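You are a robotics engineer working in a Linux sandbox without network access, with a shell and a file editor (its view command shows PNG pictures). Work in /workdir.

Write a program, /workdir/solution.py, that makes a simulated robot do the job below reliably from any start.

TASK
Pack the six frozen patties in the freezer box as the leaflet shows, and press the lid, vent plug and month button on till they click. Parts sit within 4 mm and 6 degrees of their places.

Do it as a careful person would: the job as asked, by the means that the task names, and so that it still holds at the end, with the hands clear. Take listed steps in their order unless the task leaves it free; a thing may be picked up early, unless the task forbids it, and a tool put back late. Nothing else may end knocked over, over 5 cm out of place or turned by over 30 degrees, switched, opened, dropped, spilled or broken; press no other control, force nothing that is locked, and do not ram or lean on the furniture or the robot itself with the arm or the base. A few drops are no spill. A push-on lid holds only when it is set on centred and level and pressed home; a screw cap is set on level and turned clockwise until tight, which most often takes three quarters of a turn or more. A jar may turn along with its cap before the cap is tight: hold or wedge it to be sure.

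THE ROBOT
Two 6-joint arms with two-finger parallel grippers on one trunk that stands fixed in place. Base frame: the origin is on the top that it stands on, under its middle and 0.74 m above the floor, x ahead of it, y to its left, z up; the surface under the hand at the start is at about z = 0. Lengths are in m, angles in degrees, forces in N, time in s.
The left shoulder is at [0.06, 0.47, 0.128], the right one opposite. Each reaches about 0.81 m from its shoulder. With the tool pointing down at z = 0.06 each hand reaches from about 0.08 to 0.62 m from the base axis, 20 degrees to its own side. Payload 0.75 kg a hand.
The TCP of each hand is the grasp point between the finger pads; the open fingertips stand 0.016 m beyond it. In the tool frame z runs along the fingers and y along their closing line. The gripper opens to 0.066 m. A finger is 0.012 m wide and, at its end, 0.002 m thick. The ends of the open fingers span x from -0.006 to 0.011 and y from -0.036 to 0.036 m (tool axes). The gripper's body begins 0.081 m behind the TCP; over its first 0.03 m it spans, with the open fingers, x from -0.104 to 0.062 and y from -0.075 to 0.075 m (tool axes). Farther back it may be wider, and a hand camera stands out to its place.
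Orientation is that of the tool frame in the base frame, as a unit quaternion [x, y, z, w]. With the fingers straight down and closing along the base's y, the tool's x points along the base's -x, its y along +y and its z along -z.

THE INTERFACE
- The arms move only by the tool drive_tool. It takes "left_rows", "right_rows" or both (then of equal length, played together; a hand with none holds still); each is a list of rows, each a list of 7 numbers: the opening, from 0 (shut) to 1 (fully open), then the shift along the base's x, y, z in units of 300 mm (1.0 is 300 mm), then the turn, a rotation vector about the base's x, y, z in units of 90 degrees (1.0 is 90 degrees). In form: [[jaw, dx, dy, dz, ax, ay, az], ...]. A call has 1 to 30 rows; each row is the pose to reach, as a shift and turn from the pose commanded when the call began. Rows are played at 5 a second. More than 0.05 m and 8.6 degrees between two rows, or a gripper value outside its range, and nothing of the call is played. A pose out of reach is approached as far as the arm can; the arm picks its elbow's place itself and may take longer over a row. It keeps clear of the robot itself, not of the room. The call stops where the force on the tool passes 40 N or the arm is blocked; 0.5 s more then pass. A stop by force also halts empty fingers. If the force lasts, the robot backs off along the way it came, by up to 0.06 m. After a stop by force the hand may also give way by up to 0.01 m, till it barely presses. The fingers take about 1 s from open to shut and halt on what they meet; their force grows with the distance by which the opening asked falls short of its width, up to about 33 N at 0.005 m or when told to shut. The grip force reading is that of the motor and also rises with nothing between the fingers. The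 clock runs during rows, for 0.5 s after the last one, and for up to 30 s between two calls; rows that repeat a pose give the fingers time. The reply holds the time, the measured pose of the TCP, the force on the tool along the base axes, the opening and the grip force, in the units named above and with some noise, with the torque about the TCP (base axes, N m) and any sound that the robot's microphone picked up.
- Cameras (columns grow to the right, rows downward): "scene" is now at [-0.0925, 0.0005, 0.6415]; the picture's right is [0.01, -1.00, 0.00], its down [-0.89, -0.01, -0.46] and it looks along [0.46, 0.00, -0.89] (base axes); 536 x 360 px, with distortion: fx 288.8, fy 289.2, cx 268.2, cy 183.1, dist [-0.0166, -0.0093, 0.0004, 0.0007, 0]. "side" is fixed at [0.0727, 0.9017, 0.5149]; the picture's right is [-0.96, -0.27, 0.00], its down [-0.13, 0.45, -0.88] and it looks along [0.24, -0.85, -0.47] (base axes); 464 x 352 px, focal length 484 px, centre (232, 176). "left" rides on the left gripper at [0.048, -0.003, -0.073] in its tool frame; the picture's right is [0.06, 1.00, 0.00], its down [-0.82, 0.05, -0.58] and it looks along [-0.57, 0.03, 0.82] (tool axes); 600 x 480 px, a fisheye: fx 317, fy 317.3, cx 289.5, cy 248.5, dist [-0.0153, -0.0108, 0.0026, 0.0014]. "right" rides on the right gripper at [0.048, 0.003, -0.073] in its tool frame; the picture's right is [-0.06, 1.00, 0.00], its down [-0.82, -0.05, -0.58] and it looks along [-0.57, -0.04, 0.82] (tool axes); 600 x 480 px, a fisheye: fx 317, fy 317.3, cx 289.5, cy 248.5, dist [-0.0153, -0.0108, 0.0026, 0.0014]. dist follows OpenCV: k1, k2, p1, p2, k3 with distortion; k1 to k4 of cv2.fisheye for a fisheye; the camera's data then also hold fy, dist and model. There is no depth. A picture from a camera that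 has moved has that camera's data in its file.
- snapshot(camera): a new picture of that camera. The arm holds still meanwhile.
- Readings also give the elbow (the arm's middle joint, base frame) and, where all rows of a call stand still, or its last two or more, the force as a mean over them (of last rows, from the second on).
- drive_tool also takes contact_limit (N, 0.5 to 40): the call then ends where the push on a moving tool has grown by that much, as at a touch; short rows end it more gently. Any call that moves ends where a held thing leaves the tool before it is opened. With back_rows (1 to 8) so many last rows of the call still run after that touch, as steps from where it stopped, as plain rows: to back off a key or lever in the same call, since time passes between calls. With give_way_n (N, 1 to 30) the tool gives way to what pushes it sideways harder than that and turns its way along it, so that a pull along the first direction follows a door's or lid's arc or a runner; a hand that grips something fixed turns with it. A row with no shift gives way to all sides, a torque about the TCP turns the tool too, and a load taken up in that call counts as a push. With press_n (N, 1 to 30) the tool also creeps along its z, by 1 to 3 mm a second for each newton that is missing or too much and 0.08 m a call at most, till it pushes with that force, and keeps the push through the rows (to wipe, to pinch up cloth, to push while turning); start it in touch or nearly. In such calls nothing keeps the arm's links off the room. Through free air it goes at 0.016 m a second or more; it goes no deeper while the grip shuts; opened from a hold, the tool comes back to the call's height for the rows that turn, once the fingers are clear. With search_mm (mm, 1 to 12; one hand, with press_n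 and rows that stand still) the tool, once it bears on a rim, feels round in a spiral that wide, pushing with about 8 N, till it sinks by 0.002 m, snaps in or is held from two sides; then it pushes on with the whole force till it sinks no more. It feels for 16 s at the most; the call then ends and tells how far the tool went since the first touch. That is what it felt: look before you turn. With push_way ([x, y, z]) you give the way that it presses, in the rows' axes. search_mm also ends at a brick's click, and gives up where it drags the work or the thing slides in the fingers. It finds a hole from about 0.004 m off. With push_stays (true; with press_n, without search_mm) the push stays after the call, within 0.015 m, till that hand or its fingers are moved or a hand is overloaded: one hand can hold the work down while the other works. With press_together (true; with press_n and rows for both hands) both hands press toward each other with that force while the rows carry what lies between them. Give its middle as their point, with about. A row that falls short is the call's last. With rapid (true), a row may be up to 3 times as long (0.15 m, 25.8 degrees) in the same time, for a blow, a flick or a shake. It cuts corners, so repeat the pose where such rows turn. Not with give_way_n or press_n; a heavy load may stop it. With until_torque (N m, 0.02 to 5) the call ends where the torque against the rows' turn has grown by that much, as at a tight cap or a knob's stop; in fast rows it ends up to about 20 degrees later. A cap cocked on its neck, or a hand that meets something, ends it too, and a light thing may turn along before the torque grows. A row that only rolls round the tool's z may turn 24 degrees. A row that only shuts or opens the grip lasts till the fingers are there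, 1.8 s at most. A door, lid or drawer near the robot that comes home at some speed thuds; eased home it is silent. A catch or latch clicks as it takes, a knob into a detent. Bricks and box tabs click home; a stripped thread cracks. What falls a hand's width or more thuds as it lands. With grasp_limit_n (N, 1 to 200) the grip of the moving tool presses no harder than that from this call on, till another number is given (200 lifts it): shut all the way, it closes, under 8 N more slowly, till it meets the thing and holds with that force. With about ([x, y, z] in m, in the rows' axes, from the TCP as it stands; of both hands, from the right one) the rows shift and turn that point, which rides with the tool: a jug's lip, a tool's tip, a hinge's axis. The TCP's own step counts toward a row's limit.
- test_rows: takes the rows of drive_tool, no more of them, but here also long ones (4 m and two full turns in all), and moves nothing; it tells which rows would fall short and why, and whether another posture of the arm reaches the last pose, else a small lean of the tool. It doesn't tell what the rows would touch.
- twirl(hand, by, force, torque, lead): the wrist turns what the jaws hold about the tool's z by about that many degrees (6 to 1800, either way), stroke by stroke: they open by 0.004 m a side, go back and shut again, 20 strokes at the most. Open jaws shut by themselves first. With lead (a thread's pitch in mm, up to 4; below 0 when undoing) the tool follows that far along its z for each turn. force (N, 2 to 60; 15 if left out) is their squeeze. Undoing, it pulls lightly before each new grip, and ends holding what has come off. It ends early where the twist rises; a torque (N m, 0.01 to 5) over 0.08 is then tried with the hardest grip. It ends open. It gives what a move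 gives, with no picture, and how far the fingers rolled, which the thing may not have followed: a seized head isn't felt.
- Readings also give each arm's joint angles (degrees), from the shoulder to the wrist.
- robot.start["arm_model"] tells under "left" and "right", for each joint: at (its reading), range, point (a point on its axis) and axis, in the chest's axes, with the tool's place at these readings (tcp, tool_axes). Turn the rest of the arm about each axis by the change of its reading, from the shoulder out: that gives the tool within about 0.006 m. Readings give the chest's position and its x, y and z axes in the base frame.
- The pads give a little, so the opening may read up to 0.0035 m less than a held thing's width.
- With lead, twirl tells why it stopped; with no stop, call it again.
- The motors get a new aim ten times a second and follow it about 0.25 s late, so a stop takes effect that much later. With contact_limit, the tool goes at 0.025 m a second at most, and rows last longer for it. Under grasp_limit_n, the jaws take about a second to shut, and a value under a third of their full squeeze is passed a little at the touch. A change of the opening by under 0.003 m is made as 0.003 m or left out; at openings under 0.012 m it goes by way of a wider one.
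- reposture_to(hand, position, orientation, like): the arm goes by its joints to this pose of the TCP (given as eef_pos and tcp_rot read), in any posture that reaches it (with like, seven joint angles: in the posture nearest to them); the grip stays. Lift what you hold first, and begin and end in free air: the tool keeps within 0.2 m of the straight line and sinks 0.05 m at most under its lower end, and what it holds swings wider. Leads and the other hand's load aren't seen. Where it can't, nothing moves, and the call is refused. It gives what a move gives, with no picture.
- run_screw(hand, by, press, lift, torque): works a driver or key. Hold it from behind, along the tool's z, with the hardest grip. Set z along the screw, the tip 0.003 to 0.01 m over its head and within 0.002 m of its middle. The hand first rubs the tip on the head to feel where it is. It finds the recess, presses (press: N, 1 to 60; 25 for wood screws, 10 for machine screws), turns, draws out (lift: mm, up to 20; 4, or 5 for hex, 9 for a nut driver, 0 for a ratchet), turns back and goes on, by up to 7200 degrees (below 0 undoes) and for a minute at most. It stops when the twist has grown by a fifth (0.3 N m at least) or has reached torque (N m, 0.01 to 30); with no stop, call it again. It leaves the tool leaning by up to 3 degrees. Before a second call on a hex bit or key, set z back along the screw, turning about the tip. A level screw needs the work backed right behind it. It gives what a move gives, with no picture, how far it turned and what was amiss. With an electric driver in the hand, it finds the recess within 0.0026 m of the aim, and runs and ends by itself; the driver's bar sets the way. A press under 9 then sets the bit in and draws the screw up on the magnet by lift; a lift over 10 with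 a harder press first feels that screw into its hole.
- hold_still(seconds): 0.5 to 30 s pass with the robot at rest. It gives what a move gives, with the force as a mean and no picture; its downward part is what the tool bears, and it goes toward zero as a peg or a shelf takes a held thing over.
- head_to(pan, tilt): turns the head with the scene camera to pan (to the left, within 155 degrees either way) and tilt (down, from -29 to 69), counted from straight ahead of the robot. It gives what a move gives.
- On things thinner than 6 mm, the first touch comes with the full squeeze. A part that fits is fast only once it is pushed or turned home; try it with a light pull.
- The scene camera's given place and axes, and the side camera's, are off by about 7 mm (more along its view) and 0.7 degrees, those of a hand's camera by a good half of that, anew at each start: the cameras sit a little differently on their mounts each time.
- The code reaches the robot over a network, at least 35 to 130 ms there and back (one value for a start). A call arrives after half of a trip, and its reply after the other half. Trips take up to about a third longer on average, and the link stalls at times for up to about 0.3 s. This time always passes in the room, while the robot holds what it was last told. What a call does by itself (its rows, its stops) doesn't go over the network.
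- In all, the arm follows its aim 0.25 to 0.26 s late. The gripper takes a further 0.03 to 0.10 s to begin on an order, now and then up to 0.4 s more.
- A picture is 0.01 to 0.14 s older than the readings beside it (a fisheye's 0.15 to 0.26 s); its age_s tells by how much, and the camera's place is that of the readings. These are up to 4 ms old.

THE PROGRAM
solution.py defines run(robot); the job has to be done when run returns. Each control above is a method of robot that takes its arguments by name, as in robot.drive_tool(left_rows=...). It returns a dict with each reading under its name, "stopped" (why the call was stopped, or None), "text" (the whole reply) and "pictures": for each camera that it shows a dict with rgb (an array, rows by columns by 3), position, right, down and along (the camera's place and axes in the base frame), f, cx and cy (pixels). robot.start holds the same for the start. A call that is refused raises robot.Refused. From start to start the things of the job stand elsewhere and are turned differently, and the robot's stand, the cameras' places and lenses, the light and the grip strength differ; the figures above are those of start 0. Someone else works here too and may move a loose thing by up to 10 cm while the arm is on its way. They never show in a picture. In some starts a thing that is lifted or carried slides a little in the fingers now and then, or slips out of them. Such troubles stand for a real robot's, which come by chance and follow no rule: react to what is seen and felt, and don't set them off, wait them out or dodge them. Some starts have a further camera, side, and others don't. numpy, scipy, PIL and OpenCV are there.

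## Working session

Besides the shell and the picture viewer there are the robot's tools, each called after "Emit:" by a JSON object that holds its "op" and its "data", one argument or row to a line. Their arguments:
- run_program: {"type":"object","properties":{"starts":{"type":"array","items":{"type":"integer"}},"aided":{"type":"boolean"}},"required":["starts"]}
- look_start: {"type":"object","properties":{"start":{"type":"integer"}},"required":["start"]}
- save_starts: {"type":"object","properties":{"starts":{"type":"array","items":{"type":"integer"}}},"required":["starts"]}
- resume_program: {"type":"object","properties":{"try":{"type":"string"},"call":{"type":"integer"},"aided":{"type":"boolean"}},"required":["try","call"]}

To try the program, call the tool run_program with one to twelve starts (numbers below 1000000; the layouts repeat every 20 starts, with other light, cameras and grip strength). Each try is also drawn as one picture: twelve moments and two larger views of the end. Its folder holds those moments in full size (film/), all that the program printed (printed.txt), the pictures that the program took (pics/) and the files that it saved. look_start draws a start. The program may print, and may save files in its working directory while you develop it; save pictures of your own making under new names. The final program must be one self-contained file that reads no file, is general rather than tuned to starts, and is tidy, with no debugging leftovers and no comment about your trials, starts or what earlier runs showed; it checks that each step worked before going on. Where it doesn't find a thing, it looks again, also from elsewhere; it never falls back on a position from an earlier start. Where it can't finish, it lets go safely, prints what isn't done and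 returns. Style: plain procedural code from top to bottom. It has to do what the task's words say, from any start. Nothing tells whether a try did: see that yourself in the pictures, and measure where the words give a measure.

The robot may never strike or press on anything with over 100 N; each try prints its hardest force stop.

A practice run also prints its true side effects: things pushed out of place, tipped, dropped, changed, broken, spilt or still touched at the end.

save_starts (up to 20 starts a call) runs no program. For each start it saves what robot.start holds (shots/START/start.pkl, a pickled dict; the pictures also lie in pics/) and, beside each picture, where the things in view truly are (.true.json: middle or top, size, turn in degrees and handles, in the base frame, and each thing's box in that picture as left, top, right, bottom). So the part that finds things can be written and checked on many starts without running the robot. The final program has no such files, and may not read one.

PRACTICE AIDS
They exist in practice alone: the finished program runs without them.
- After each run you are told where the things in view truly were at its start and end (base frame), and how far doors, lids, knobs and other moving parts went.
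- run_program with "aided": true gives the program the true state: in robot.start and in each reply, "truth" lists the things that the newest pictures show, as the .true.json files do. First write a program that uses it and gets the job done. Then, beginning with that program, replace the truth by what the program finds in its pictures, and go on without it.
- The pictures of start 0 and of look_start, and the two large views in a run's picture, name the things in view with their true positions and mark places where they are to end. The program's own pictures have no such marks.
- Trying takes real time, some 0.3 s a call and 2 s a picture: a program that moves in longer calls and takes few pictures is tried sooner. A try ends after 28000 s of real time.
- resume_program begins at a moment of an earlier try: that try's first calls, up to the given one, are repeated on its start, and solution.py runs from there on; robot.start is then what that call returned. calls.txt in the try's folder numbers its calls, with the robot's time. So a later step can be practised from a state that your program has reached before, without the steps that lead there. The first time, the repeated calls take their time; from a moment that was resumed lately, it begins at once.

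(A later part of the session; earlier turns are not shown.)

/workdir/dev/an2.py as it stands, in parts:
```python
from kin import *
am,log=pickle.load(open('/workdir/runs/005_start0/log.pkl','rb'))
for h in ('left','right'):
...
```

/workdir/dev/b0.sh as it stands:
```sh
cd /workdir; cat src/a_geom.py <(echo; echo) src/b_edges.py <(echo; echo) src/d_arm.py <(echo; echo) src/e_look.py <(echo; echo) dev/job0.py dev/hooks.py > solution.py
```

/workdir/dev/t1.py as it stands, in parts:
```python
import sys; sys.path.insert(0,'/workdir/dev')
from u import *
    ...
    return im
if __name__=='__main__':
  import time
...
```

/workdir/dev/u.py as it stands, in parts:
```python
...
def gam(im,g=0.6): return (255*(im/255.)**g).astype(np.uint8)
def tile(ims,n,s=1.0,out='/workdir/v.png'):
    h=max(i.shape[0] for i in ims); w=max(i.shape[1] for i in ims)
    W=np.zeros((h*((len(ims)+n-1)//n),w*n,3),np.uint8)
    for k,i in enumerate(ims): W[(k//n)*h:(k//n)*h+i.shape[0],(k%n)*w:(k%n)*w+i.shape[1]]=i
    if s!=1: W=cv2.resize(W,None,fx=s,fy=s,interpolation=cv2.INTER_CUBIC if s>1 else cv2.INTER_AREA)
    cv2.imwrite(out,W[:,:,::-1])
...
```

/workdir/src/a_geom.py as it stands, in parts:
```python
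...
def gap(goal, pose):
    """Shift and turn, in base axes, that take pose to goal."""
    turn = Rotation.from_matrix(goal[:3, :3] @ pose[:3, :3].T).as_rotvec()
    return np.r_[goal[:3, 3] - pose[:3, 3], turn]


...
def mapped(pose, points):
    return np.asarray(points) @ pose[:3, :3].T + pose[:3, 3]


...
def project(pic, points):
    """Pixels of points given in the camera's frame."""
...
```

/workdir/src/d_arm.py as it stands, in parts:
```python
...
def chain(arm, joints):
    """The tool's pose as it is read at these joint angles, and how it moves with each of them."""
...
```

Emit:
{"op": "run_program", "data": {
  "starts": [0],
  "aided": true
}}

```text
start 0: the program crashed; ended at 0 s after 0 calls; force stops 0; side effects: none; picture: runs/006_start0/film.png
truly, at the start (base frame, m): freezer box middle [0.317, -0.007, 0.037], turned 12.0 degrees; patty rack middle [0.345, 0.358, 0.015], turned -90.0 degrees; frozen patty middle [0.282, 0.219, 0.012], turned -90.0 degrees; frozen patty middle [0.382, 0.219, 0.012], turned 40.0 degrees; patty rack middle [0.482, 0.358, 0.015], turned -90.0 degrees; frozen patty middle [0.482, 0.219, 0.012], turned -20.0 degrees; frozen patty middle [0.282, -0.219, 0.012], turned 110.0 degrees; patty rack middle [0.341, -0.358, 0.015], turned -90.0 degrees; frozen patty middle [0.382, -0.219, 0.012], turned 50.0 degrees; frozen patty middle [0.482, -0.219, 0.012], turned -180.0 degrees; freezer box lid middle [0.48, -0.351, 0.019], turned -90.0 degrees; vent plug middle [0.152, 0.235, 0.007], turned -84.0 degrees; month button middle [0.037, -0.278, 0.007], turned 132.0 degrees; red tray middle [0.382, -0.315, 0.006], turned -90.0 degrees; black tray middle [0.382, 0.315, 0.006], turned -90.0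 degrees; freezer box leaflet middle [0.643, 0.0, 0.133], turned -90.0 degrees
truly, at the end (base frame, m): freezer box middle [0.317, -0.007, 0.037], turned 12.0 degrees; patty rack middle [0.345, 0.358, 0.015], turned -90.0 degrees; frozen patty middle [0.282, 0.219, 0.012], turned -90.0 degrees; frozen patty middle [0.382, 0.219, 0.012], turned 40.0 degrees; patty rack middle [0.482, 0.358, 0.015], turned -90.0 degrees; frozen patty middle [0.482, 0.219, 0.012], turned -20.0 degrees; frozen patty middle [0.282, -0.219, 0.012], turned 110.0 degrees; patty rack middle [0.341, -0.358, 0.015], turned -90.0 degrees; frozen patty middle [0.382, -0.219, 0.012], turned 50.0 degrees; frozen patty middle [0.482, -0.219, 0.012], turned -180.0 degrees; freezer box lid middle [0.48, -0.351, 0.019], turned -90.0 degrees; vent plug middle [0.152, 0.235, 0.007], turned -84.0 degrees; month button middle [0.037, -0.278, 0.007], turned 132.0 degrees; red tray middle [0.382, -0.315, 0.006], turned -90.0 degrees; black tray middle [0.382, 0.315, 0.006], turned -90.0 degrees; freezer box leaflet middle [0.643, 0.0, 0.133], turned -90.0 degrees
left state [0. 0. 0. 0. 0. 0. 0. 0. 0. 0. 0. 0. 0.]
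right state [0. 0. 0. 0. 0. 0. 0. 0. 0. 0. 0. 0. 0.]
Traceback (most recent call last):
  File "solution.py", line 754, in run
    for n in ('left','right'): park(rig,rig[n])
                               ~~~~^^^^^^^^^^^^
  File "solution.py", line 549, in park
    travel(rig, arm, rolled(arm, np.array([0, 0.23, 0.21, 0, 0, 0])), 0.14)
                     ~~~~~~^^^^^^^^^^^^^^^^^^^^^^^^^^^^^^^^^^^^^^^^^
  File "solution.py", line 481, in rolled
    return upright @ twist(np.r_[0, 0, 0, parts[4:]])
                     ~~~~~^^^^^^^^^^^^^^^^^^^^^^^^^^^
  File "solution.py", line 16, in twist
    pose[:3, :3] = cv2.Rodrigues(np.array(d[3:6], float))[0]
                   ~~~~~~~~~~~~~^^^^^^^^^^^^^^^^^^^^^^^^^
cv2.error: OpenCV(4.12.0) /io/opencv/modules/calib3d/src/calibration_base.cpp:131: error: (-2:Unspecified error) in function 'void cv::Rodrigues(cv::InputArray, cv::OutputArray, cv::OutputArray)'
> Input matrix must be 1x3 or 3x1 for a rotation vector, or 3x3 for a rotation matrix:
>     '((srcSz == Size(3, 1) || srcSz == Size(1, 3)) && srccn == 1) || (srcSz == Size(1, 1) && srccn == 3) || (srcSz == Size(3, 3) && srccn == 1)'
> where
>     'srcSz' is [1 x 2]
```

```bash
cd /workdir && sed -i 's/np.array(\[0, 0.23, 0.21, 0, 0, 0\])/np.array([0, 0.23, 0.21, 0, 0, 0, 0])/' src/d_arm.py && bash dev/b0.sh
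```

```text
(no output)
```

Emit:
{"op": "run_program", "data": {
  "starts": [0],
  "aided": true
}}

```text
start 0: the program ran to its end; ended at 148 s after 94 calls; force stops 0; side effects: fb patty0 is still touched; fb tub is still touched; picture: runs/007_start0/film.png
truly, at the start (base frame, m): freezer box middle [0.317, -0.007, 0.037], turned 12.0 degrees; patty rack middle [0.345, 0.358, 0.015], turned -90.0 degrees; frozen patty middle [0.282, 0.219, 0.012], turned -90.0 degrees; frozen patty middle [0.382, 0.219, 0.012], turned 40.0 degrees; patty rack middle [0.482, 0.358, 0.015], turned -90.0 degrees; frozen patty middle [0.482, 0.219, 0.012], turned -20.0 degrees; frozen patty middle [0.282, -0.219, 0.012], turned 110.0 degrees; patty rack middle [0.341, -0.358, 0.015], turned -90.0 degrees; frozen patty middle [0.382, -0.219, 0.012], turned 50.0 degrees; frozen patty middle [0.482, -0.219, 0.012], turned -180.0 degrees; freezer box lid middle [0.48, -0.351, 0.019], turned -90.0 degrees; vent plug middle [0.152, 0.235, 0.007], turned -84.0 degrees; month button middle [0.037, -0.278, 0.007], turned 132.0 degrees; red tray middle [0.382, -0.315, 0.006], turned -90.0 degrees; black tray middle [0.382, 0.315, 0.006], turned -90.0 degrees; freezer box leaflet middle [0.643, 0.0, 0.133], turned -90.0 degrees
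truly, at the end (base frame, m): freezer box middle [0.4, 0.259, 0.132], turned 70.0 degrees; patty rack middle [0.4, 0.259, 0.111], turned -109.0 degrees; frozen patty middle [0.385, 0.218, 0.113], turned -89.0 degrees; frozen patty middle [0.383, 0.219, 0.012], turned 40.0 degrees; patty rack middle [0.483, 0.358, 0.015], turned -90.0 degrees; frozen patty middle [0.483, 0.219, 0.012], turned -20.0 degrees; frozen patty middle [0.282, -0.219, 0.012], turned 110.0 degrees; patty rack middle [0.341, -0.358, 0.015], turned -90.0 degrees; frozen patty middle [0.382, -0.219, 0.012], turned 50.0 degrees; frozen patty middle [0.482, -0.219, 0.012], turned -180.0 degrees; freezer box lid middle [0.48, -0.351, 0.019], turned -90.0 degrees; vent plug middle [0.152, 0.235, 0.007], turned -84.0 degrees; month button middle [0.037, -0.278, 0.007], turned 132.0 degrees; black tray middle [0.383, 0.315, 0.006], turned -90.0 degrees; red tray middle [0.382, -0.315, 0.006], turned -90.0 degrees; freezer box leaflet middle [0.644, 0.0, 0.133], turned -90.0 degrees
cate box share 1.00 n 81 pose [199.4   1.8  73. ] yaw 0.0 moved [ 0.5  1.3 -0.   0.3] true [0.203, 0.003] z [0.0, 0.073] yaw 0.0 tilt 0 0.0s
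settled 0.0004997146180250594
  down 0.069 [ 0.4  0.6 -4.3  0.1  2.3  0.3] [0.1, -0.1, 3.8]
placed z 0.07331247092789636 0.0029841041015154363
  [11] locate rack share 0.79 n 248 pose [197.    1.8   4.1] yaw -179.6 moved [ -2.    0.6 -69.2   0.4] true [0.202, 0.004] z [0.004, 0.026] yaw -179.0 tilt 0 0.0s
===== patty left
  [12] locate patty share 1.00 n 60 pose [277.6 219.    1.7] yaw -90.0 moved [-4.4 -0.  -0.3  0. ] true [0.282, 0.219] z [0.004, 0.02] yaw -90.0 tilt 0 0.0s
  [13] locate patty share 0.95 n 60 pose [277.1 219.    2.1] yaw -90.0 moved [-0.5  0.   0.3 -0. ] true [0.282, 0.219] z [0.004, 0.02] yaw -90.0 tilt 0 0.0s
grasp miss [ 0.4 -0.3 -0.  -3.1  0.9 -0.5]
patty opening 0.0521 15.9
grip0 [   3.    -1.7   18.6    0.6   -3.5 2788.6]
  [14] held patty share 0.78 n 49 change [-0.1  1.3 -0.3 -0.8 -1.9  0.3]
grip1 [   2.9   -0.3   18.4  -48.3    8.8 2792.7]
  [15] held patty share 0.80 n 49 change [-0.2  0.2  0.3 -0.   1.2  0. ]
  [15] locate rack share 0.76 n 101 pose [198.4   3.    3.5] yaw -179.5 moved [ 1.4  1.2 -0.6  0.1] true [0.202, 0.004] z [0.004, 0.026] yaw -179.0 tilt 0 0.2s
grip2 [   2.7   -0.1   18.7  -19.6   14.5 2793.9]
  [16] held patty share 0.86 n 49 change [-0.3 -0.   0.2  0.2  0.2  0. ]
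  [16] locate rack share 0.84 n 132 pose [198.3   3.    3.8] yaw -179.6 moved [-0.1  0.   0.4 -0.1] true [0.202, 0.004] z [0.004, 0.026] yaw -179.0 tilt 0 0.0s
settled 0.0005038041946772104
  [17] held patty share 0.90 n 49 change [-0.   0.   0.1  0.2 -0.2  0. ]
  [17] locate rack share 0.82 n 151 pose [198.1   3.1   4. ] yaw -179.6 moved [-0.2  0.1  0.1  0. ] true [0.202, 0.004] z [0.004, 0.026] yaw -179.0 tilt 0 0.0s
settled 0.0003999945457798991
  down 0.069 [ 0.5 -0.6 -0.6 -2.3 -1.   2.5] [0.5, -0.2, 2.7]
  down 0.056 [-0.4 -0.9 -0.9 -2.4 -2.9 -2. ] [-0.2, -1.2, 2.8]
  down 0.044 [-0.3 -0.7  0.9 -4.5  3.4 -4.6] [0.1, 1.1, 2.5]
  down 0.031 [ 0.4 -0.  -0.8  1.6  1.5  0.9] [0.2, -1.0, 2.8]
  down 0.019 [ 0.3 -0.6  0.4  1.6  3.7  4.3] [0.2, -1.0, 3.4]
  down 0.006 [ 0.   0.8 -2.4  5.6 -6.3  2.1] [0.4, -0.8, 7.2]
placed z 0.008400810506155813 0.00799670833997607
  [19] locate patty NOT FOUND 0.0s
===== patty left
  [20] locate patty NOT FOUND 0.0s
TROUBLE no patty
left state [-0.13 -0.32  0.35  0.9   0.84  0.59 -0.45 -0.01  0.03 -0.33 -0.31 -0.92 -0.03]
right state [0. 0. 0. 0. 0. 0. 0. 0. 0. 0. 0. 0. 0.]
```

```bash
cd /workdir && head -32 runs/007_start0/printed.txt; cat > dev/show.py <<'E'
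import sys; sys.path.insert(0,'/workdir/dev')
from u import *
import glob as _g
np.set_printoptions(suppress=True,linewidth=170)
for f in sorted(_g.glob('/workdir/src/[a-e]*.py')): exec(open(f).read())
def load(run):
    d=_g.glob(f'/workdir/runs/{run}*')[0]; L=pickle.load(open(d+'/log.pkl','rb'))
    for p in L['pics']: p['rgb']=cv2.imdecode(p['rgb'],1)
    return L
def overlay(p,fits,s=1.5,g=.7,tag=''):
    im=cv2.resize(gam(p['rgb'],g),None,fx=s,fy=s,interpolation=cv2.INTER_CUBIC)
    for r in fits:
      if r:
        for u,w in zip(project(p,mapped(r['pose'],r['edges'][:,:3])),r['found']): cv2.circle(im,tuple(np.round(u*s+(s-1)/2).astype(int)),1,(0,255,0) if w>.3 else (255,0,255),-1)
    cv2.putText(im,tag,(4,22),0,.7,(255,255,0),2)
    return im
if __name__=='__main__':
    L=load(sys.argv[1]); ids=[int(x) for x in sys.argv[2].split(',')]; s=float(sys.argv[3]) if len(sys.argv)>3 else 1
    n=int(sys.argv[4]) if len(sys.argv)>4 else (2 if len(ids)<=4 else 3)
    tile([overlay(L['pics'][i],[f['fit'] for f in L['fits'] if f['pic']==i and len(sys.argv)<6],s,tag=str(i)) for i in ids],n)
E
python3 dev/show.py 007 7,8,9,11,15,17,18,19,20
```

```text
  fingers (np.float64(1.0), 114)
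right mount [-0.4  4.8 -9.8 -0.2  0.1  0.8]
  fingers (np.float64(1.0), 114)
left mount [ 0.8  5.6  5.1 -0.1  0.2  0.5]
  [2] locate box share 0.93 n 178 pose [314.9  -7.3  73. ] yaw 10.3 moved [-2.1 -0.3 -0.  -1.7] true [0.317, -0.007] z [0.0, 0.073] yaw 12.0 tilt 0 0.2s
  [3] locate box share 0.94 n 110 pose [313.5  -8.1  73. ] yaw 11.8 moved [-1.4 -0.8 -0.   1.5] true [0.317, -0.007] z [0.0, 0.073] yaw 12.0 tilt 0 0.1s
box opening 0.0026
===== rack left
  [4] locate rack share 0.80 n 235 pose [341.3 357.5   3.8] yaw -90.4 moved [-3.7 -0.5  1.8 -0.4] true [0.345, 0.358] z [0.004, 0.026] yaw -90.0 tilt 0 0.2s
  [5] locate rack share 0.77 n 182 pose [341.2 357.2   3.9] yaw -90.4 moved [-0.2 -0.3  0.1  0. ] true [0.345, 0.358] z [0.004, 0.026] yaw -90.0 tilt 0 0.1s
grasp miss [ 0.4  0.  -0.   2.   0.3  0.8]
rack opening 0.0073 25.5
grip0 [   1.3   -1.2   21.6   -5.9   -9.2 1570. ]
  [6] held rack share 0.61 n 125 change [-0.1  0.7 -0.  -0.4  0.   0.1]
grip1 [   1.2   -0.4   21.6  -11.5   -2.6 1572.5]
  [7] held rack share 0.65 n 126 change [-0.1  0.1 -0.   0.2 -0.1 -0.2]
  [7] locate box NOT FOUND 0.0s
grip2 [   1.1   -0.3   21.6  -10.9   -7.1 1569.8]
  [8] held rack share 0.64 n 125 change [-0.   0.1 -0.1  0.1 -0.2 -0. ]
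  [8] locate box NOT FOUND 0.0s
settled 0.00039990068822500977
  [9] held rack share 0.65 n 125 change [ 0.   0.   0.1  0.   0.2 -0. ]
  [9] locate box share 1.00 n 81 pose [199.4   1.8  73. ] yaw 0.0 moved [ 0.5  1.3 -0.   0.3] true [0.203, 0.003] z [0.0, 0.073] yaw 0.0 tilt 0 0.0s
settled 0.0004997146180250594
  down 0.069 [ 0.4  0.6 -4.3  0.1  2.3  0.3] [0.1, -0.1, 3.8]
placed z 0.07331247092789636 0.0029841041015154363
  [11] locate rack share 0.79 n 248 pose [197.    1.8   4.1] yaw -179.6 moved [ -2.    0.6 -69.2   0.4] true [0.202, 0.004] z [0.004, 0.026] yaw -179.0 tilt 0 0.0s
===== patty left
  [12] locate patty share 1.00 n 60 pose [277.6 219.    1.7] yaw -90.0 moved [-4.4 -0.  -0.3  0. ] true [0.282, 0.219] z [0.004, 0.02] yaw -90.0 tilt 0 0.0s
  [13] locate patty share 0.95 n 60 pose [277.1 219.    2.1] yaw -90.0 moved [-0.5  0.   0.3 -0. ] true [0.282, 0.219] z [0.004, 0.02] yaw -90.0 tilt 0 0.0s
grasp miss [ 0.4 -0.3 -0.  -3.1  0.9 -0.5]
patty opening 0.0521 15.9
```

View /workdir/v.png

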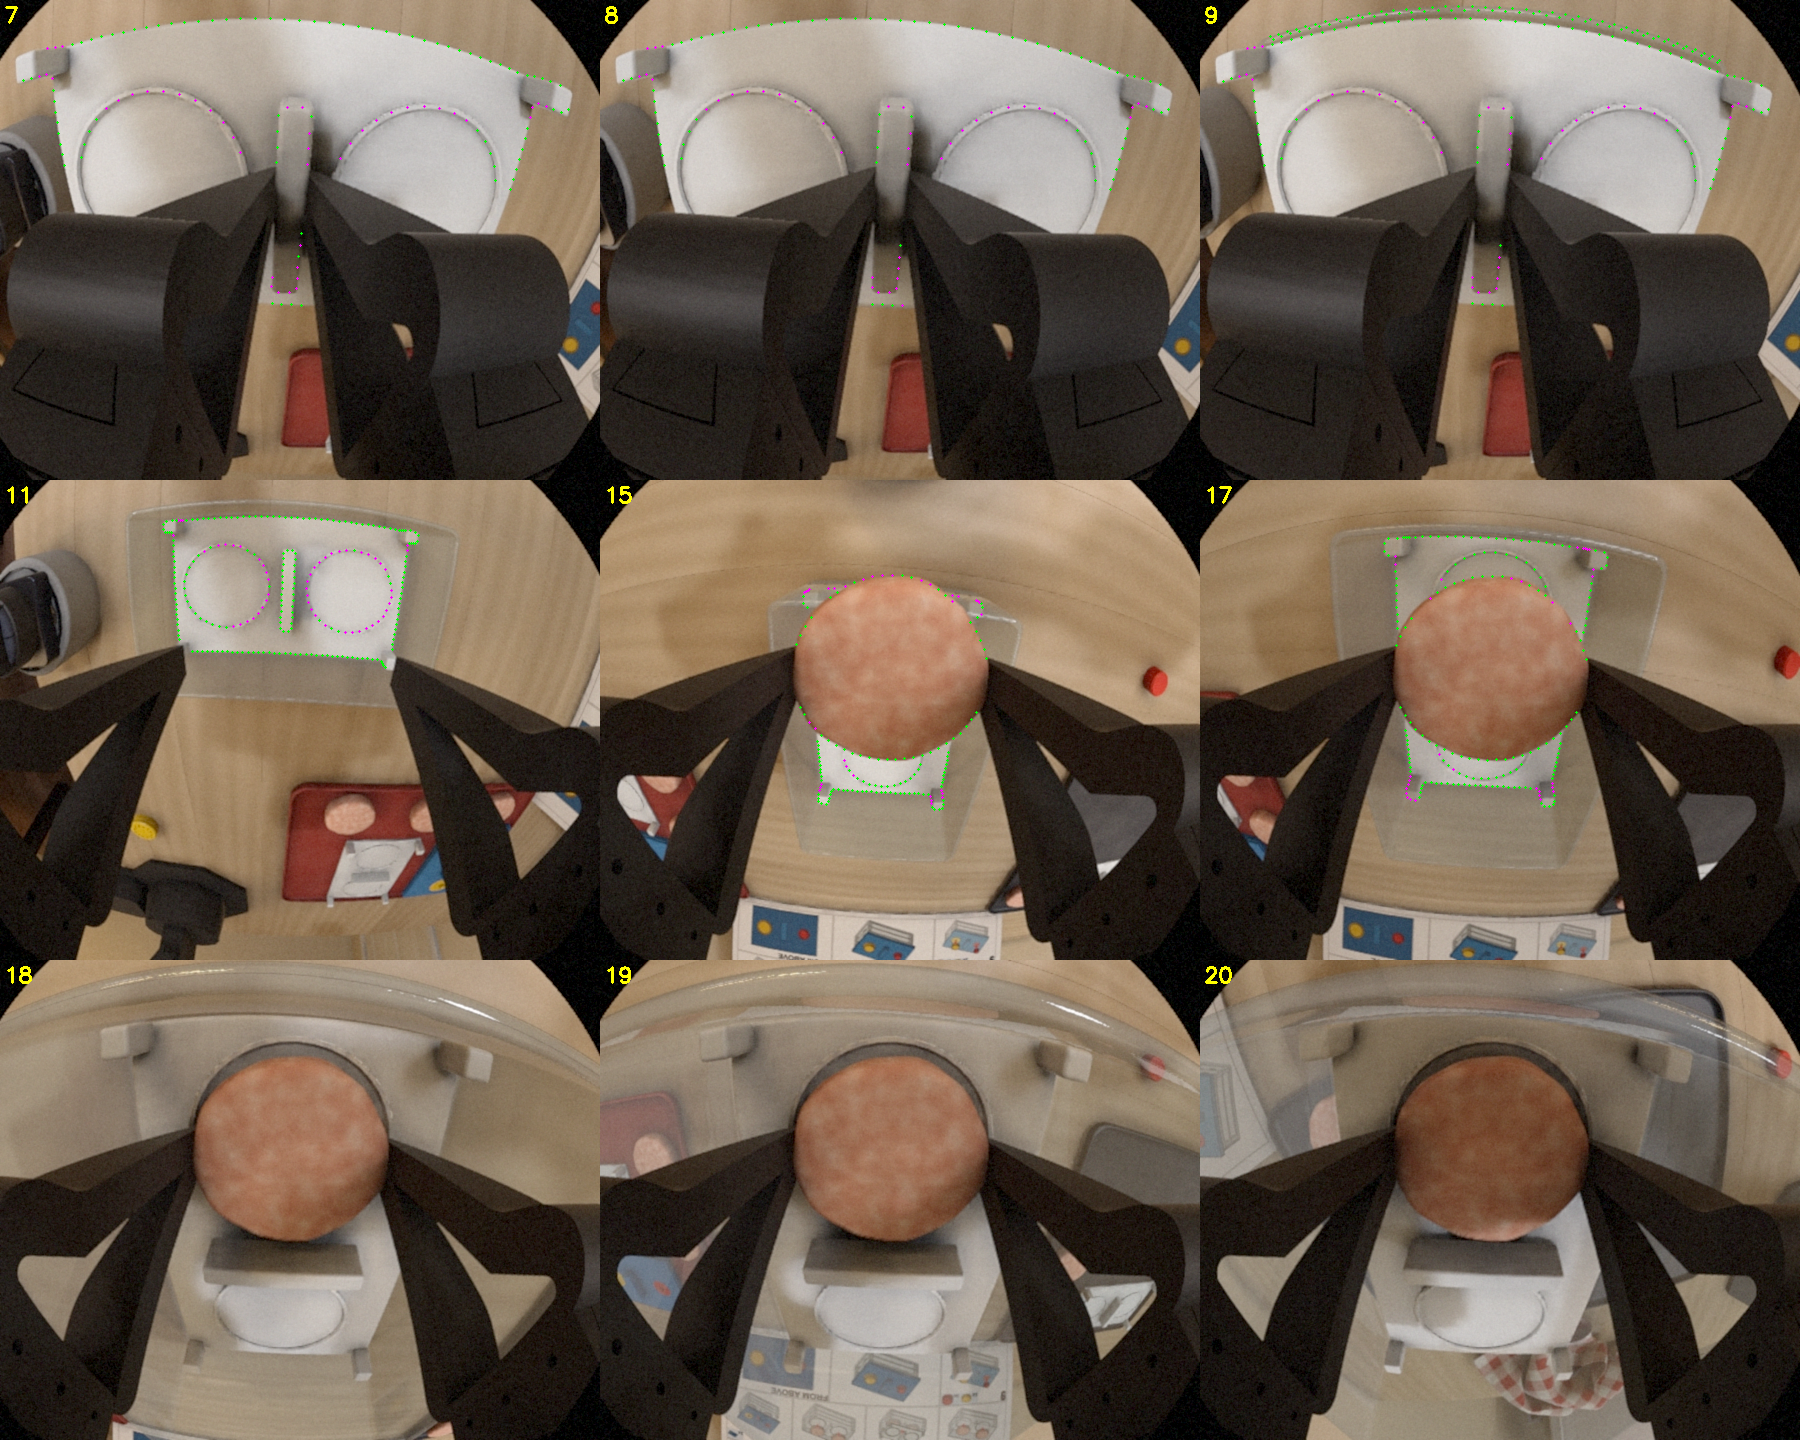

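```bash
cd /workdir && cat > dev/dl.py <<'E'
import sys; sys.path.insert(0,'/workdir/dev')
from show import *
L=load(sys.argv[1]); a,b=int(sys.argv[2]),int(sys.argv[3])
for i,e in list(enumerate(L['drive']))[a:b]:
    arm=L['arms'][e['h']]; T1=chain(arm,e['j1'])[0]; m=gap(T1,chain(arm,e['jg'])[0]); D=np.degrees
    print(i,e['h'][0],(e['held'] or '-')[:3],'n%d'%e['n'],np.round(T1[:3,3]*1e3).astype(int),'dq',np.round(D(e['jg']-e['j0'])[:3],2),'p0',np.round(D(e['p0'][:3]),2),'err',np.round(D(e['j1']-e['jg']),2),'mm',np.round(m[:3]*1e3,1),'Fz',e['F'][2],'op',e['op'])
E
python3 dev/dl.py 007 14 72
```

```text
14 l - n2 [308  43  76] dq [-0.   -0.69 -1.21] p0 [-0.12  0.62  0.4 ] err [-0.03  0.7  -0.23  0.02  0.03 -0.05] mm [ 0.4 -0.2 -4.9] Fz -7.7 op 0.0026
15 l - n9 [205  52  84] dq [ 11.09 -10.14  15.6 ] p0 [-0.08 -0.7  -0.4 ] err [-0.02 -0.45  0.09 -0.06  0.2   0.25] mm [0.1 0.9 3. ] Fz -2.5 op 0.0026
16 l - n3 [204  52  72] dq [0.02 1.39 1.11] p0 [ 0.13 -0.7   0.4 ] err [-0.   -0.7   0.28  0.19 -0.03 -0.39] mm [-0.8  0.5  4. ] Fz 2.8 op 0.0026
17 l - n0 [204  52  71] dq [0. 0. 0.] p0 [0.13 0.7  0.4 ] err [-0.04  0.11 -0.03  0.08  0.07 -0.07] mm [ 0.   0.2 -0.7] Fz 1.3 op 0.0195
18 l - n4 [207  47 148] dq [ 0.   -4.22 -9.06] p0 [0.13 0.59 0.4 ] err [-0.01  0.92 -1.29 -0.11  0.07  0.03] mm [ 2.3 -5.2 -0.4] Fz -4.7 op 0.0195
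19 l - n18 [350 360 145] dq [-49.97 -23.91  32.78] p0 [ 0.13 -0.7  -0.4 ] err [-0.83 -0.76 -0.32  0.96  0.94 -1.03] mm [-1.2  1.9  5.7] Fz 0.9 op 0.066
20 l - n1 [351 358 123] dq [0.83 1.67 2.16] p0 [-0.13 -0.7   0.4 ] err [-0.02  0.34 -0.07  0.09  0.37  0.05] mm [-0.9  0.2 -1.5] Fz 3.7 op 0.066
21 l - n3 [348 357  68] dq [0.41 4.55 6.8 ] p0 [0.13 0.7  0.4 ] err [ 0.27 -0.28  0.26 -0.23 -0.14  0.21] mm [-1.1 -0.4  0.4] Fz 1.6 op 0.035
22 l - n2 [348 356  49] dq [-0.19  2.41  1.28] p0 [0.13 0.7  0.4 ] err [ 0.2   0.02  0.13  0.03 -0.16 -0.03] mm [-0.7 -1.  -0.7] Fz 3.9 op 0.03
23 l - n1 [349 359  49] dq [-0.2  -0.02 -0.13] p0 [-0.13  0.7   0.4 ] err [-0.38 -0.01  0.12  0.17 -0.17 -0.24] mm [ 0.4  1.5 -0.5] Fz 0.0 op 0.03
24 l - n1 [350 357  50] dq [ 0.38  0.01 -0.12] p0 [-0.13  0.55 -0.4 ] err [ 0.19 -0.01 -0.16 -0.33  0.02  0.41] mm [ 0.9 -0.5  0.7] Fz -0.2 op 0.03
25 l - n3 [347 357  35] dq [-0.19  1.78  1.26] p0 [ 0.13  0.62 -0.4 ] err [-0.01 -0.19  0.23  0.2   0.02 -0.2 ] mm [-1.4  0.   0.1] Fz 4.8 op 0.03
26 l - n2 [348 357  27] dq [0.01 1.26 0.34] p0 [-0.13  0.7   0.4 ] err [-0.03 -0.08  0.11  0.13 -0.08 -0.16] mm [-0.4 -0.   0. ] Fz 4.2 op 0.03
27 l - n0 [347 358  25] dq [0. 0. 0.] p0 [-0.04  0.7   0.4 ] err [-0.13  0.48 -0.02 -0.02  0.16 -0.12] mm [-0.9  1.2 -2.5] Fz 1.5 op 0.0073
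28 l rac n3 [352 357  62] dq [ 0.   -4.36 -2.7 ] p0 [0.1 0.7 0.4] err [ 0.01  0.11 -0.65 -0.08 -0.14 -0.02] mm [ 4.3 -1.5  2.2] Fz -6.2 op 0.0073
29 l rac n3 [352 357 130] dq [ 0.   -6.08 -7.49] p0 [ 0.09 -0.7  -0.4 ] err [ 0.15 -0.17  0.03 -0.11 -0.03  0.59] mm [-0.2 -0.4  0.8] Fz -6.7 op 0.0073
30 l rac n19 [204  27 123] dq [ 50.85  29.   -38.9 ] p0 [-0.06 -0.7  -0.4 ] err [-0.45  0.73 -0.06  0.61  0.24 -0.61] mm [ 1.3  1.1 -5.6] Fz -0.5 op 0.0073
31 l rac n1 [202  26 126] dq [ 0.44 -0.72  0.08] p0 [ 0.13  0.7  -0.4 ] err [ 0.04  0.26  0.01 -0.06  0.07 -0.17] mm [-0.2  0.3 -2.2] Fz -0.9 op 0.0073
32 l rac n2 [201  12 107] dq [ 0.62  3.6  -1.72] p0 [ 0.13 -0.7   0.22] err [ 0.02 -0.45  0.37  0.15 -0.15 -0.05] mm [-0.9  0.7  1.9] Fz -0.9 op 0.0073
33 l rac n2 [203  -4  99] dq [ 0.57  3.79 -4.68] p0 [ 0.13  0.7  -0.4 ] err [-0.07 -0.    0.08 -0.09 -0.13  0.09] mm [ 0.9  0.1 -0.4] Fz -2.5 op 0.0073
34 l rac n1 [203  -4  99] dq [ 0.07  0.   -0.08] p0 [ 0.13  0.7  -0.4 ] err [-0.1   0.07 -0.09  0.12  0.12 -0.31] mm [ 0.4  0.1 -0.1] Fz -2.7 op 0.0073
35 l rac n1 [202  -2  94] dq [-0.01 -0.4   1.03] p0 [ 0.13  0.63 -0.4 ] err [ 0.12  0.44 -0.1  -0.21  0.18  0.15] mm [-0.4  0.3 -3.3] Fz -1.1 op 0.0073
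36 l rac n1 [202  -3  97] dq [-0.12 -0.44  0.1 ] p0 [-0.11 -0.7   0.4 ] err [ 0.11 -0.16  0.37  0.03 -0.46  0.09] mm [-1.  -0.3 -0.5] Fz -1.1 op 0.0073
37 l rac n1 [203  -3  97] dq [-0.11  0.16 -0.37] p0 [-0.13 -0.7   0.4 ] err [-0.04 -0.21  0.35 -0.03 -0.5  -0.05] mm [ 0.5 -0.1  0. ] Fz -2.6 op 0.0073
38 l rac n2 [202  -3  93] dq [0.04 0.58 0.59] p0 [-0.13  0.7  -0.4 ] err [ 0.12 -0.14 -0.61 -0.12  0.71  0.13] mm [-0.4 -0.6  4.3] Fz 3.8 op 0.0073
39 l rac n0 [202  -3  92] dq [0. 0. 0.] p0 [0.13 0.7  0.4 ] err [-0.02  0.05  0.1   0.11  0.06 -0.04] mm [-0.4  0.6 -0.9] Fz 2.3 op 0.0221
40 l - n1 [201  -3 101] dq [ 0.   -0.45 -1.26] p0 [0.13 0.65 0.3 ] err [ 0.02  0.31 -0.12  0.11  0.01 -0.03] mm [-0.4 -0.5 -2.1] Fz -4.4 op 0.0221
41 l - n1 [202  -4 114] dq [ 0.   -0.47 -1.62] p0 [ 0.11 -0.7  -0.4 ] err [ 0.02  0.14 -0.42 -0.05  0.18 -0.  ] mm [ 0.3 -1.1  1. ] Fz -4.9 op 0.0221
42 l - n1 [202  -4 124] dq [ 0.   -0.29 -1.33] p0 [ 0.09 -0.7  -0.4 ] err [ 0.01 -0.09  0.01 -0.05 -0.02  0.16] mm [ 0.1 -0.   0.7] Fz -4.9 op 0.0221
43 l - n2 [203  -6 157] dq [-0.14 -1.13 -4.71] p0 [ 0.08 -0.7  -0.4 ] err [ 0.03  0.71 -0.89  0.05  0.52 -0.22] mm [ 0.1 -1.8 -1.5] Fz -4.7 op 0.0657
44 l - n17 [264 108 153] dq [-12.9  -16.72  27.39] p0 [-0.13 -0.7  -0.4 ] err [ 0.78 -0.04 -0.73 -1.65  1.57  1.31] mm [-1.   1.9  4.1] Fz -0.2 op 0.0657
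45 l - n16 [287 219 144] dq [-13.31 -14.19  20.86] p0 [-0.13 -0.7   0.4 ] err [ 1.11  0.22 -1.03 -1.75  1.47  1.46] mm [-0.4 -0.7  4. ] Fz 0.9 op 0.0657
46 l - n1 [287 220 120] dq [-1.12  0.91  3.34] p0 [-0.13 -0.7   0.4 ] err [-0.01  0.24 -0.01 -0.03  0.15  0.39] mm [-0.2  0.5 -1.4] Fz 3.9 op 0.0657
47 l - n3 [282 220  61] dq [0.62 4.53 7.01] p0 [-0.13  0.7   0.4 ] err [-0.23 -0.44  0.55  0.3  -0.51 -0.36] mm [-0.4  1.2  0.2] Fz 3.5 op 0.0657
48 l - n2 [282 219  43] dq [0.33 2.31 1.03] p0 [0.13 0.7  0.4 ] err [-0.01  0.05  0.07 -0.   -0.02 -0.03] mm [-0.3  0.4 -0.6] Fz 4.3 op 0.0657
49 l - n3 [282 219  30] dq [0.01 1.64 0.94] p0 [0.13 0.7  0.4 ] err [ 0.09  0.02 -0.01 -0.18  0.09  0.22] mm [-0.2  0.2 -0.1] Fz 3.5 op 0.0657
50 l - n2 [282 219  22] dq [-0.09  1.    0.53] p0 [0.04 0.7  0.4 ] err [ 0.11 -0.03  0.03 -0.21  0.1   0.27] mm [-0.4  0.3  0. ] Fz 3.7 op 0.0657
51 l - n0 [281 220  20] dq [0. 0. 0.] p0 [-0.13  0.7   0.4 ] err [-0.04  0.04  0.29  0.31 -0.31 -0.49] mm [-1.1  0.4 -1.4] Fz 7.4 op 0.0521
52 l pat n3 [284 217  62] dq [ 0.   -4.71 -2.93] p0 [-0.09  0.66  0.4 ] err [-0.01  0.2  -0.76 -0.15  0.3  -0.11] mm [ 2.7 -2.3  2.2] Fz -7.1 op 0.0521
53 l pat n3 [285 217 130] dq [ 0.   -5.75 -7.34] p0 [-0.08 -0.7  -0.4 ] err [-0.08  0.16 -0.18 -0.01 -0.11  0.01] mm [ 1.2 -0.7 -0. ] Fz -4.8 op 0.0521
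54 l pat n14 [130  -1 124] dq [ 32.22  25.62 -35.63] p0 [-0.  -0.7 -0.4] err [-0.31  0.37  0.39  0.58 -0.11 -0.3 ] mm [ 0.4  1.4 -5.1] Fz -1.8 op 0.0521
55 l pat n1 [130  -2 126] dq [ 0.31 -0.28 -0.01] p0 [ 0.13  0.7  -0.4 ] err [-0.17  0.25 -0.34  0.17  0.32 -0.06] mm [ 0.9 -0.2 -0.3] Fz -4.7 op 0.0521
56 l pat n2 [144   1 103] dq [-1.21  0.9   3.02] p0 [ 0.13 -0.7  -0.4 ] err [ 0.1  -0.49  0.83 -0.11 -0.63  0.07] mm [-0.7  1.4 -0.2] Fz 4.0 op 0.0521
57 l pat n2 [159  -1  97] dq [-1.73  1.45 -1.24] p0 [-0.13  0.7   0.4 ] err [ 0.09  0.    0.01 -0.07 -0.06  0.06] mm [-0.4 -0.2 -0.1] Fz -1.4 op 0.0521
58 l pat n1 [160  -1  95] dq [-0.14  0.23 -0.02] p0 [-0.13  0.7  -0.4 ] err [-0.01  0.12 -0.12  0.06  0.04 -0.19] mm [-0.  -0.4 -0.3] Fz -1.3 op 0.0521
59 l pat n2 [159   0  88] dq [0.01 0.31 1.01] p0 [-0.13  0.7  -0.4 ] err [ 0.03 -0.07  0.    0.03  0.21 -0.12] mm [-0.5  0.6  0.6] Fz 2.7 op 0.0521
60 l pat n2 [160   0  75] dq [-0.03  0.81  1.3 ] p0 [-0.05  0.7   0.4 ] err [-0.13 -0.09 -0.02  0.14  0.29 -0.05] mm [0.4 0.9 0.9] Fz 2.8 op 0.0521
61 l pat n3 [160   0  61] dq [0.13 0.91 1.21] p0 [-0.13  0.7   0.4 ] err [ 0.05  0.08  0.05 -0.26  0.08  0.41] mm [ 0.3  0.7 -0.9] Fz 2.5 op 0.0521
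62 l pat n2 [159  -1  50] dq [-0.05  0.81  1.02] p0 [0.13 0.7  0.4 ] err [ 0.07 -0.14  0.07 -0.07 -0.04  0.04] mm [-0.4 -0.   0.8] Fz 2.8 op 0.0521
63 l pat n3 [159   0  36] dq [-0.07  1.1   0.89] p0 [-0.13  0.7   0.4 ] err [ 0.1  -0.17  0.37 -0.2  -0.33 -0.07] mm [-0.3  0.6 -0.3] Fz 3.4 op 0.0521
64 l pat n2 [159  -2  26] dq [-0.1   1.2   0.48] p0 [-0.13  0.7   0.4 ] err [-0.15 -0.2  -0.15  0.47  0.12 -0.47] mm [ 0.  -0.8  2.4] Fz 7.2 op 0.0521
65 l pat n0 [159  -1  26] dq [0. 0. 0.] p0 [-0.13  0.7   0.4 ] err [ 0.02 -0.03  0.04 -0.03  0.1  -0.2 ] mm [-0.2  0.5  0. ] Fz 2.2 op 0.0521
66 l - n3 [160  -2  50] dq [ 0.   -2.49 -2.47] p0 [-0.13  0.7   0.36] err [-0.1   1.23 -0.21 -0.02 -0.33  0.4 ] mm [ 1.  -0.5 -9.3] Fz -8.5 op 0.0521
67 l - n4 [161  -3  92] dq [ 0.   -2.61 -4.02] p0 [-0.03 -0.7  -0.4 ] err [-0.02  0.21 -0.48  0.03  0.28 -0.23] mm [ 0.3 -1.2  0.7] Fz -7.5 op 0.0521
68 l - n3 [161  -3 124] dq [ 0.   -1.36 -3.99] p0 [-0.02 -0.7  -0.4 ] err [ 0.    0.11 -0.15  0.02  0.04 -0.08] mm [ 0.  -0.5 -0.2] Fz -7.8 op 0.0521
69 l - n3 [205  -1 163] dq [-4.49  0.7  -7.89] p0 [-0.02 -0.7  -0.4 ] err [-0.18 -0.04 -0.6   0.19  0.43 -0.06] mm [ 1.  -0.4  3.5] Fz -5.9 op 0.0521
70 l - n14 [388 220 141] dq [-35.37 -15.62  28.14] p0 [-0.13  0.7  -0.4 ] err [ 0.55  0.02 -0.28 -1.2   0.48  0.93] mm [-0.2  0.3  1.4] Fz -3.0 op 0.0521
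71 l - n1 [386 219 122] dq [-0.55  0.88  2.58] p0 [-0.13 -0.7   0.4 ] err [ 0.17 -0.09  0.06  0.22  0.07  0.24] mm [-1.6 -1.2  0.3] Fz 1.1 op 0.0521
```

```bash
cd /workdir && ls runs/007_start0 runs/007_start0/film; sed -n '80,94p' runs/007_start0/calls.txt | cut -c1-260
```

```text
runs/007_start0:
calls.txt
film
film.png
log.pkl
pics
printed.txt
solution.py

runs/007_start0/film:
00_0s.png
01_10s.png
02_29s.png
03_41s.png
04_52s.png
05_64s.png
06_84s.png
07_98s.png
08_108s.png
09_124s.png
10_138s.png
11_148s.png
80 124.8 s drive_tool
81 126.2 s drive_tool
82 127.5 s drive_tool
83 128.9 s drive_tool
84 130.2 s drive_tool
85 130.3 s snapshot
86 136.8 s drive_tool
87 138.2 s drive_tool
88 139.9 s drive_tool
89 141.3 s drive_tool
90 142.8 s drive_tool
91 142.9 s snapshot
92 146.5 s drive_tool
93 147.6 s drive_tool
94 147.7 s snapshot
```

View /workdir/runs/007_start0/film.png

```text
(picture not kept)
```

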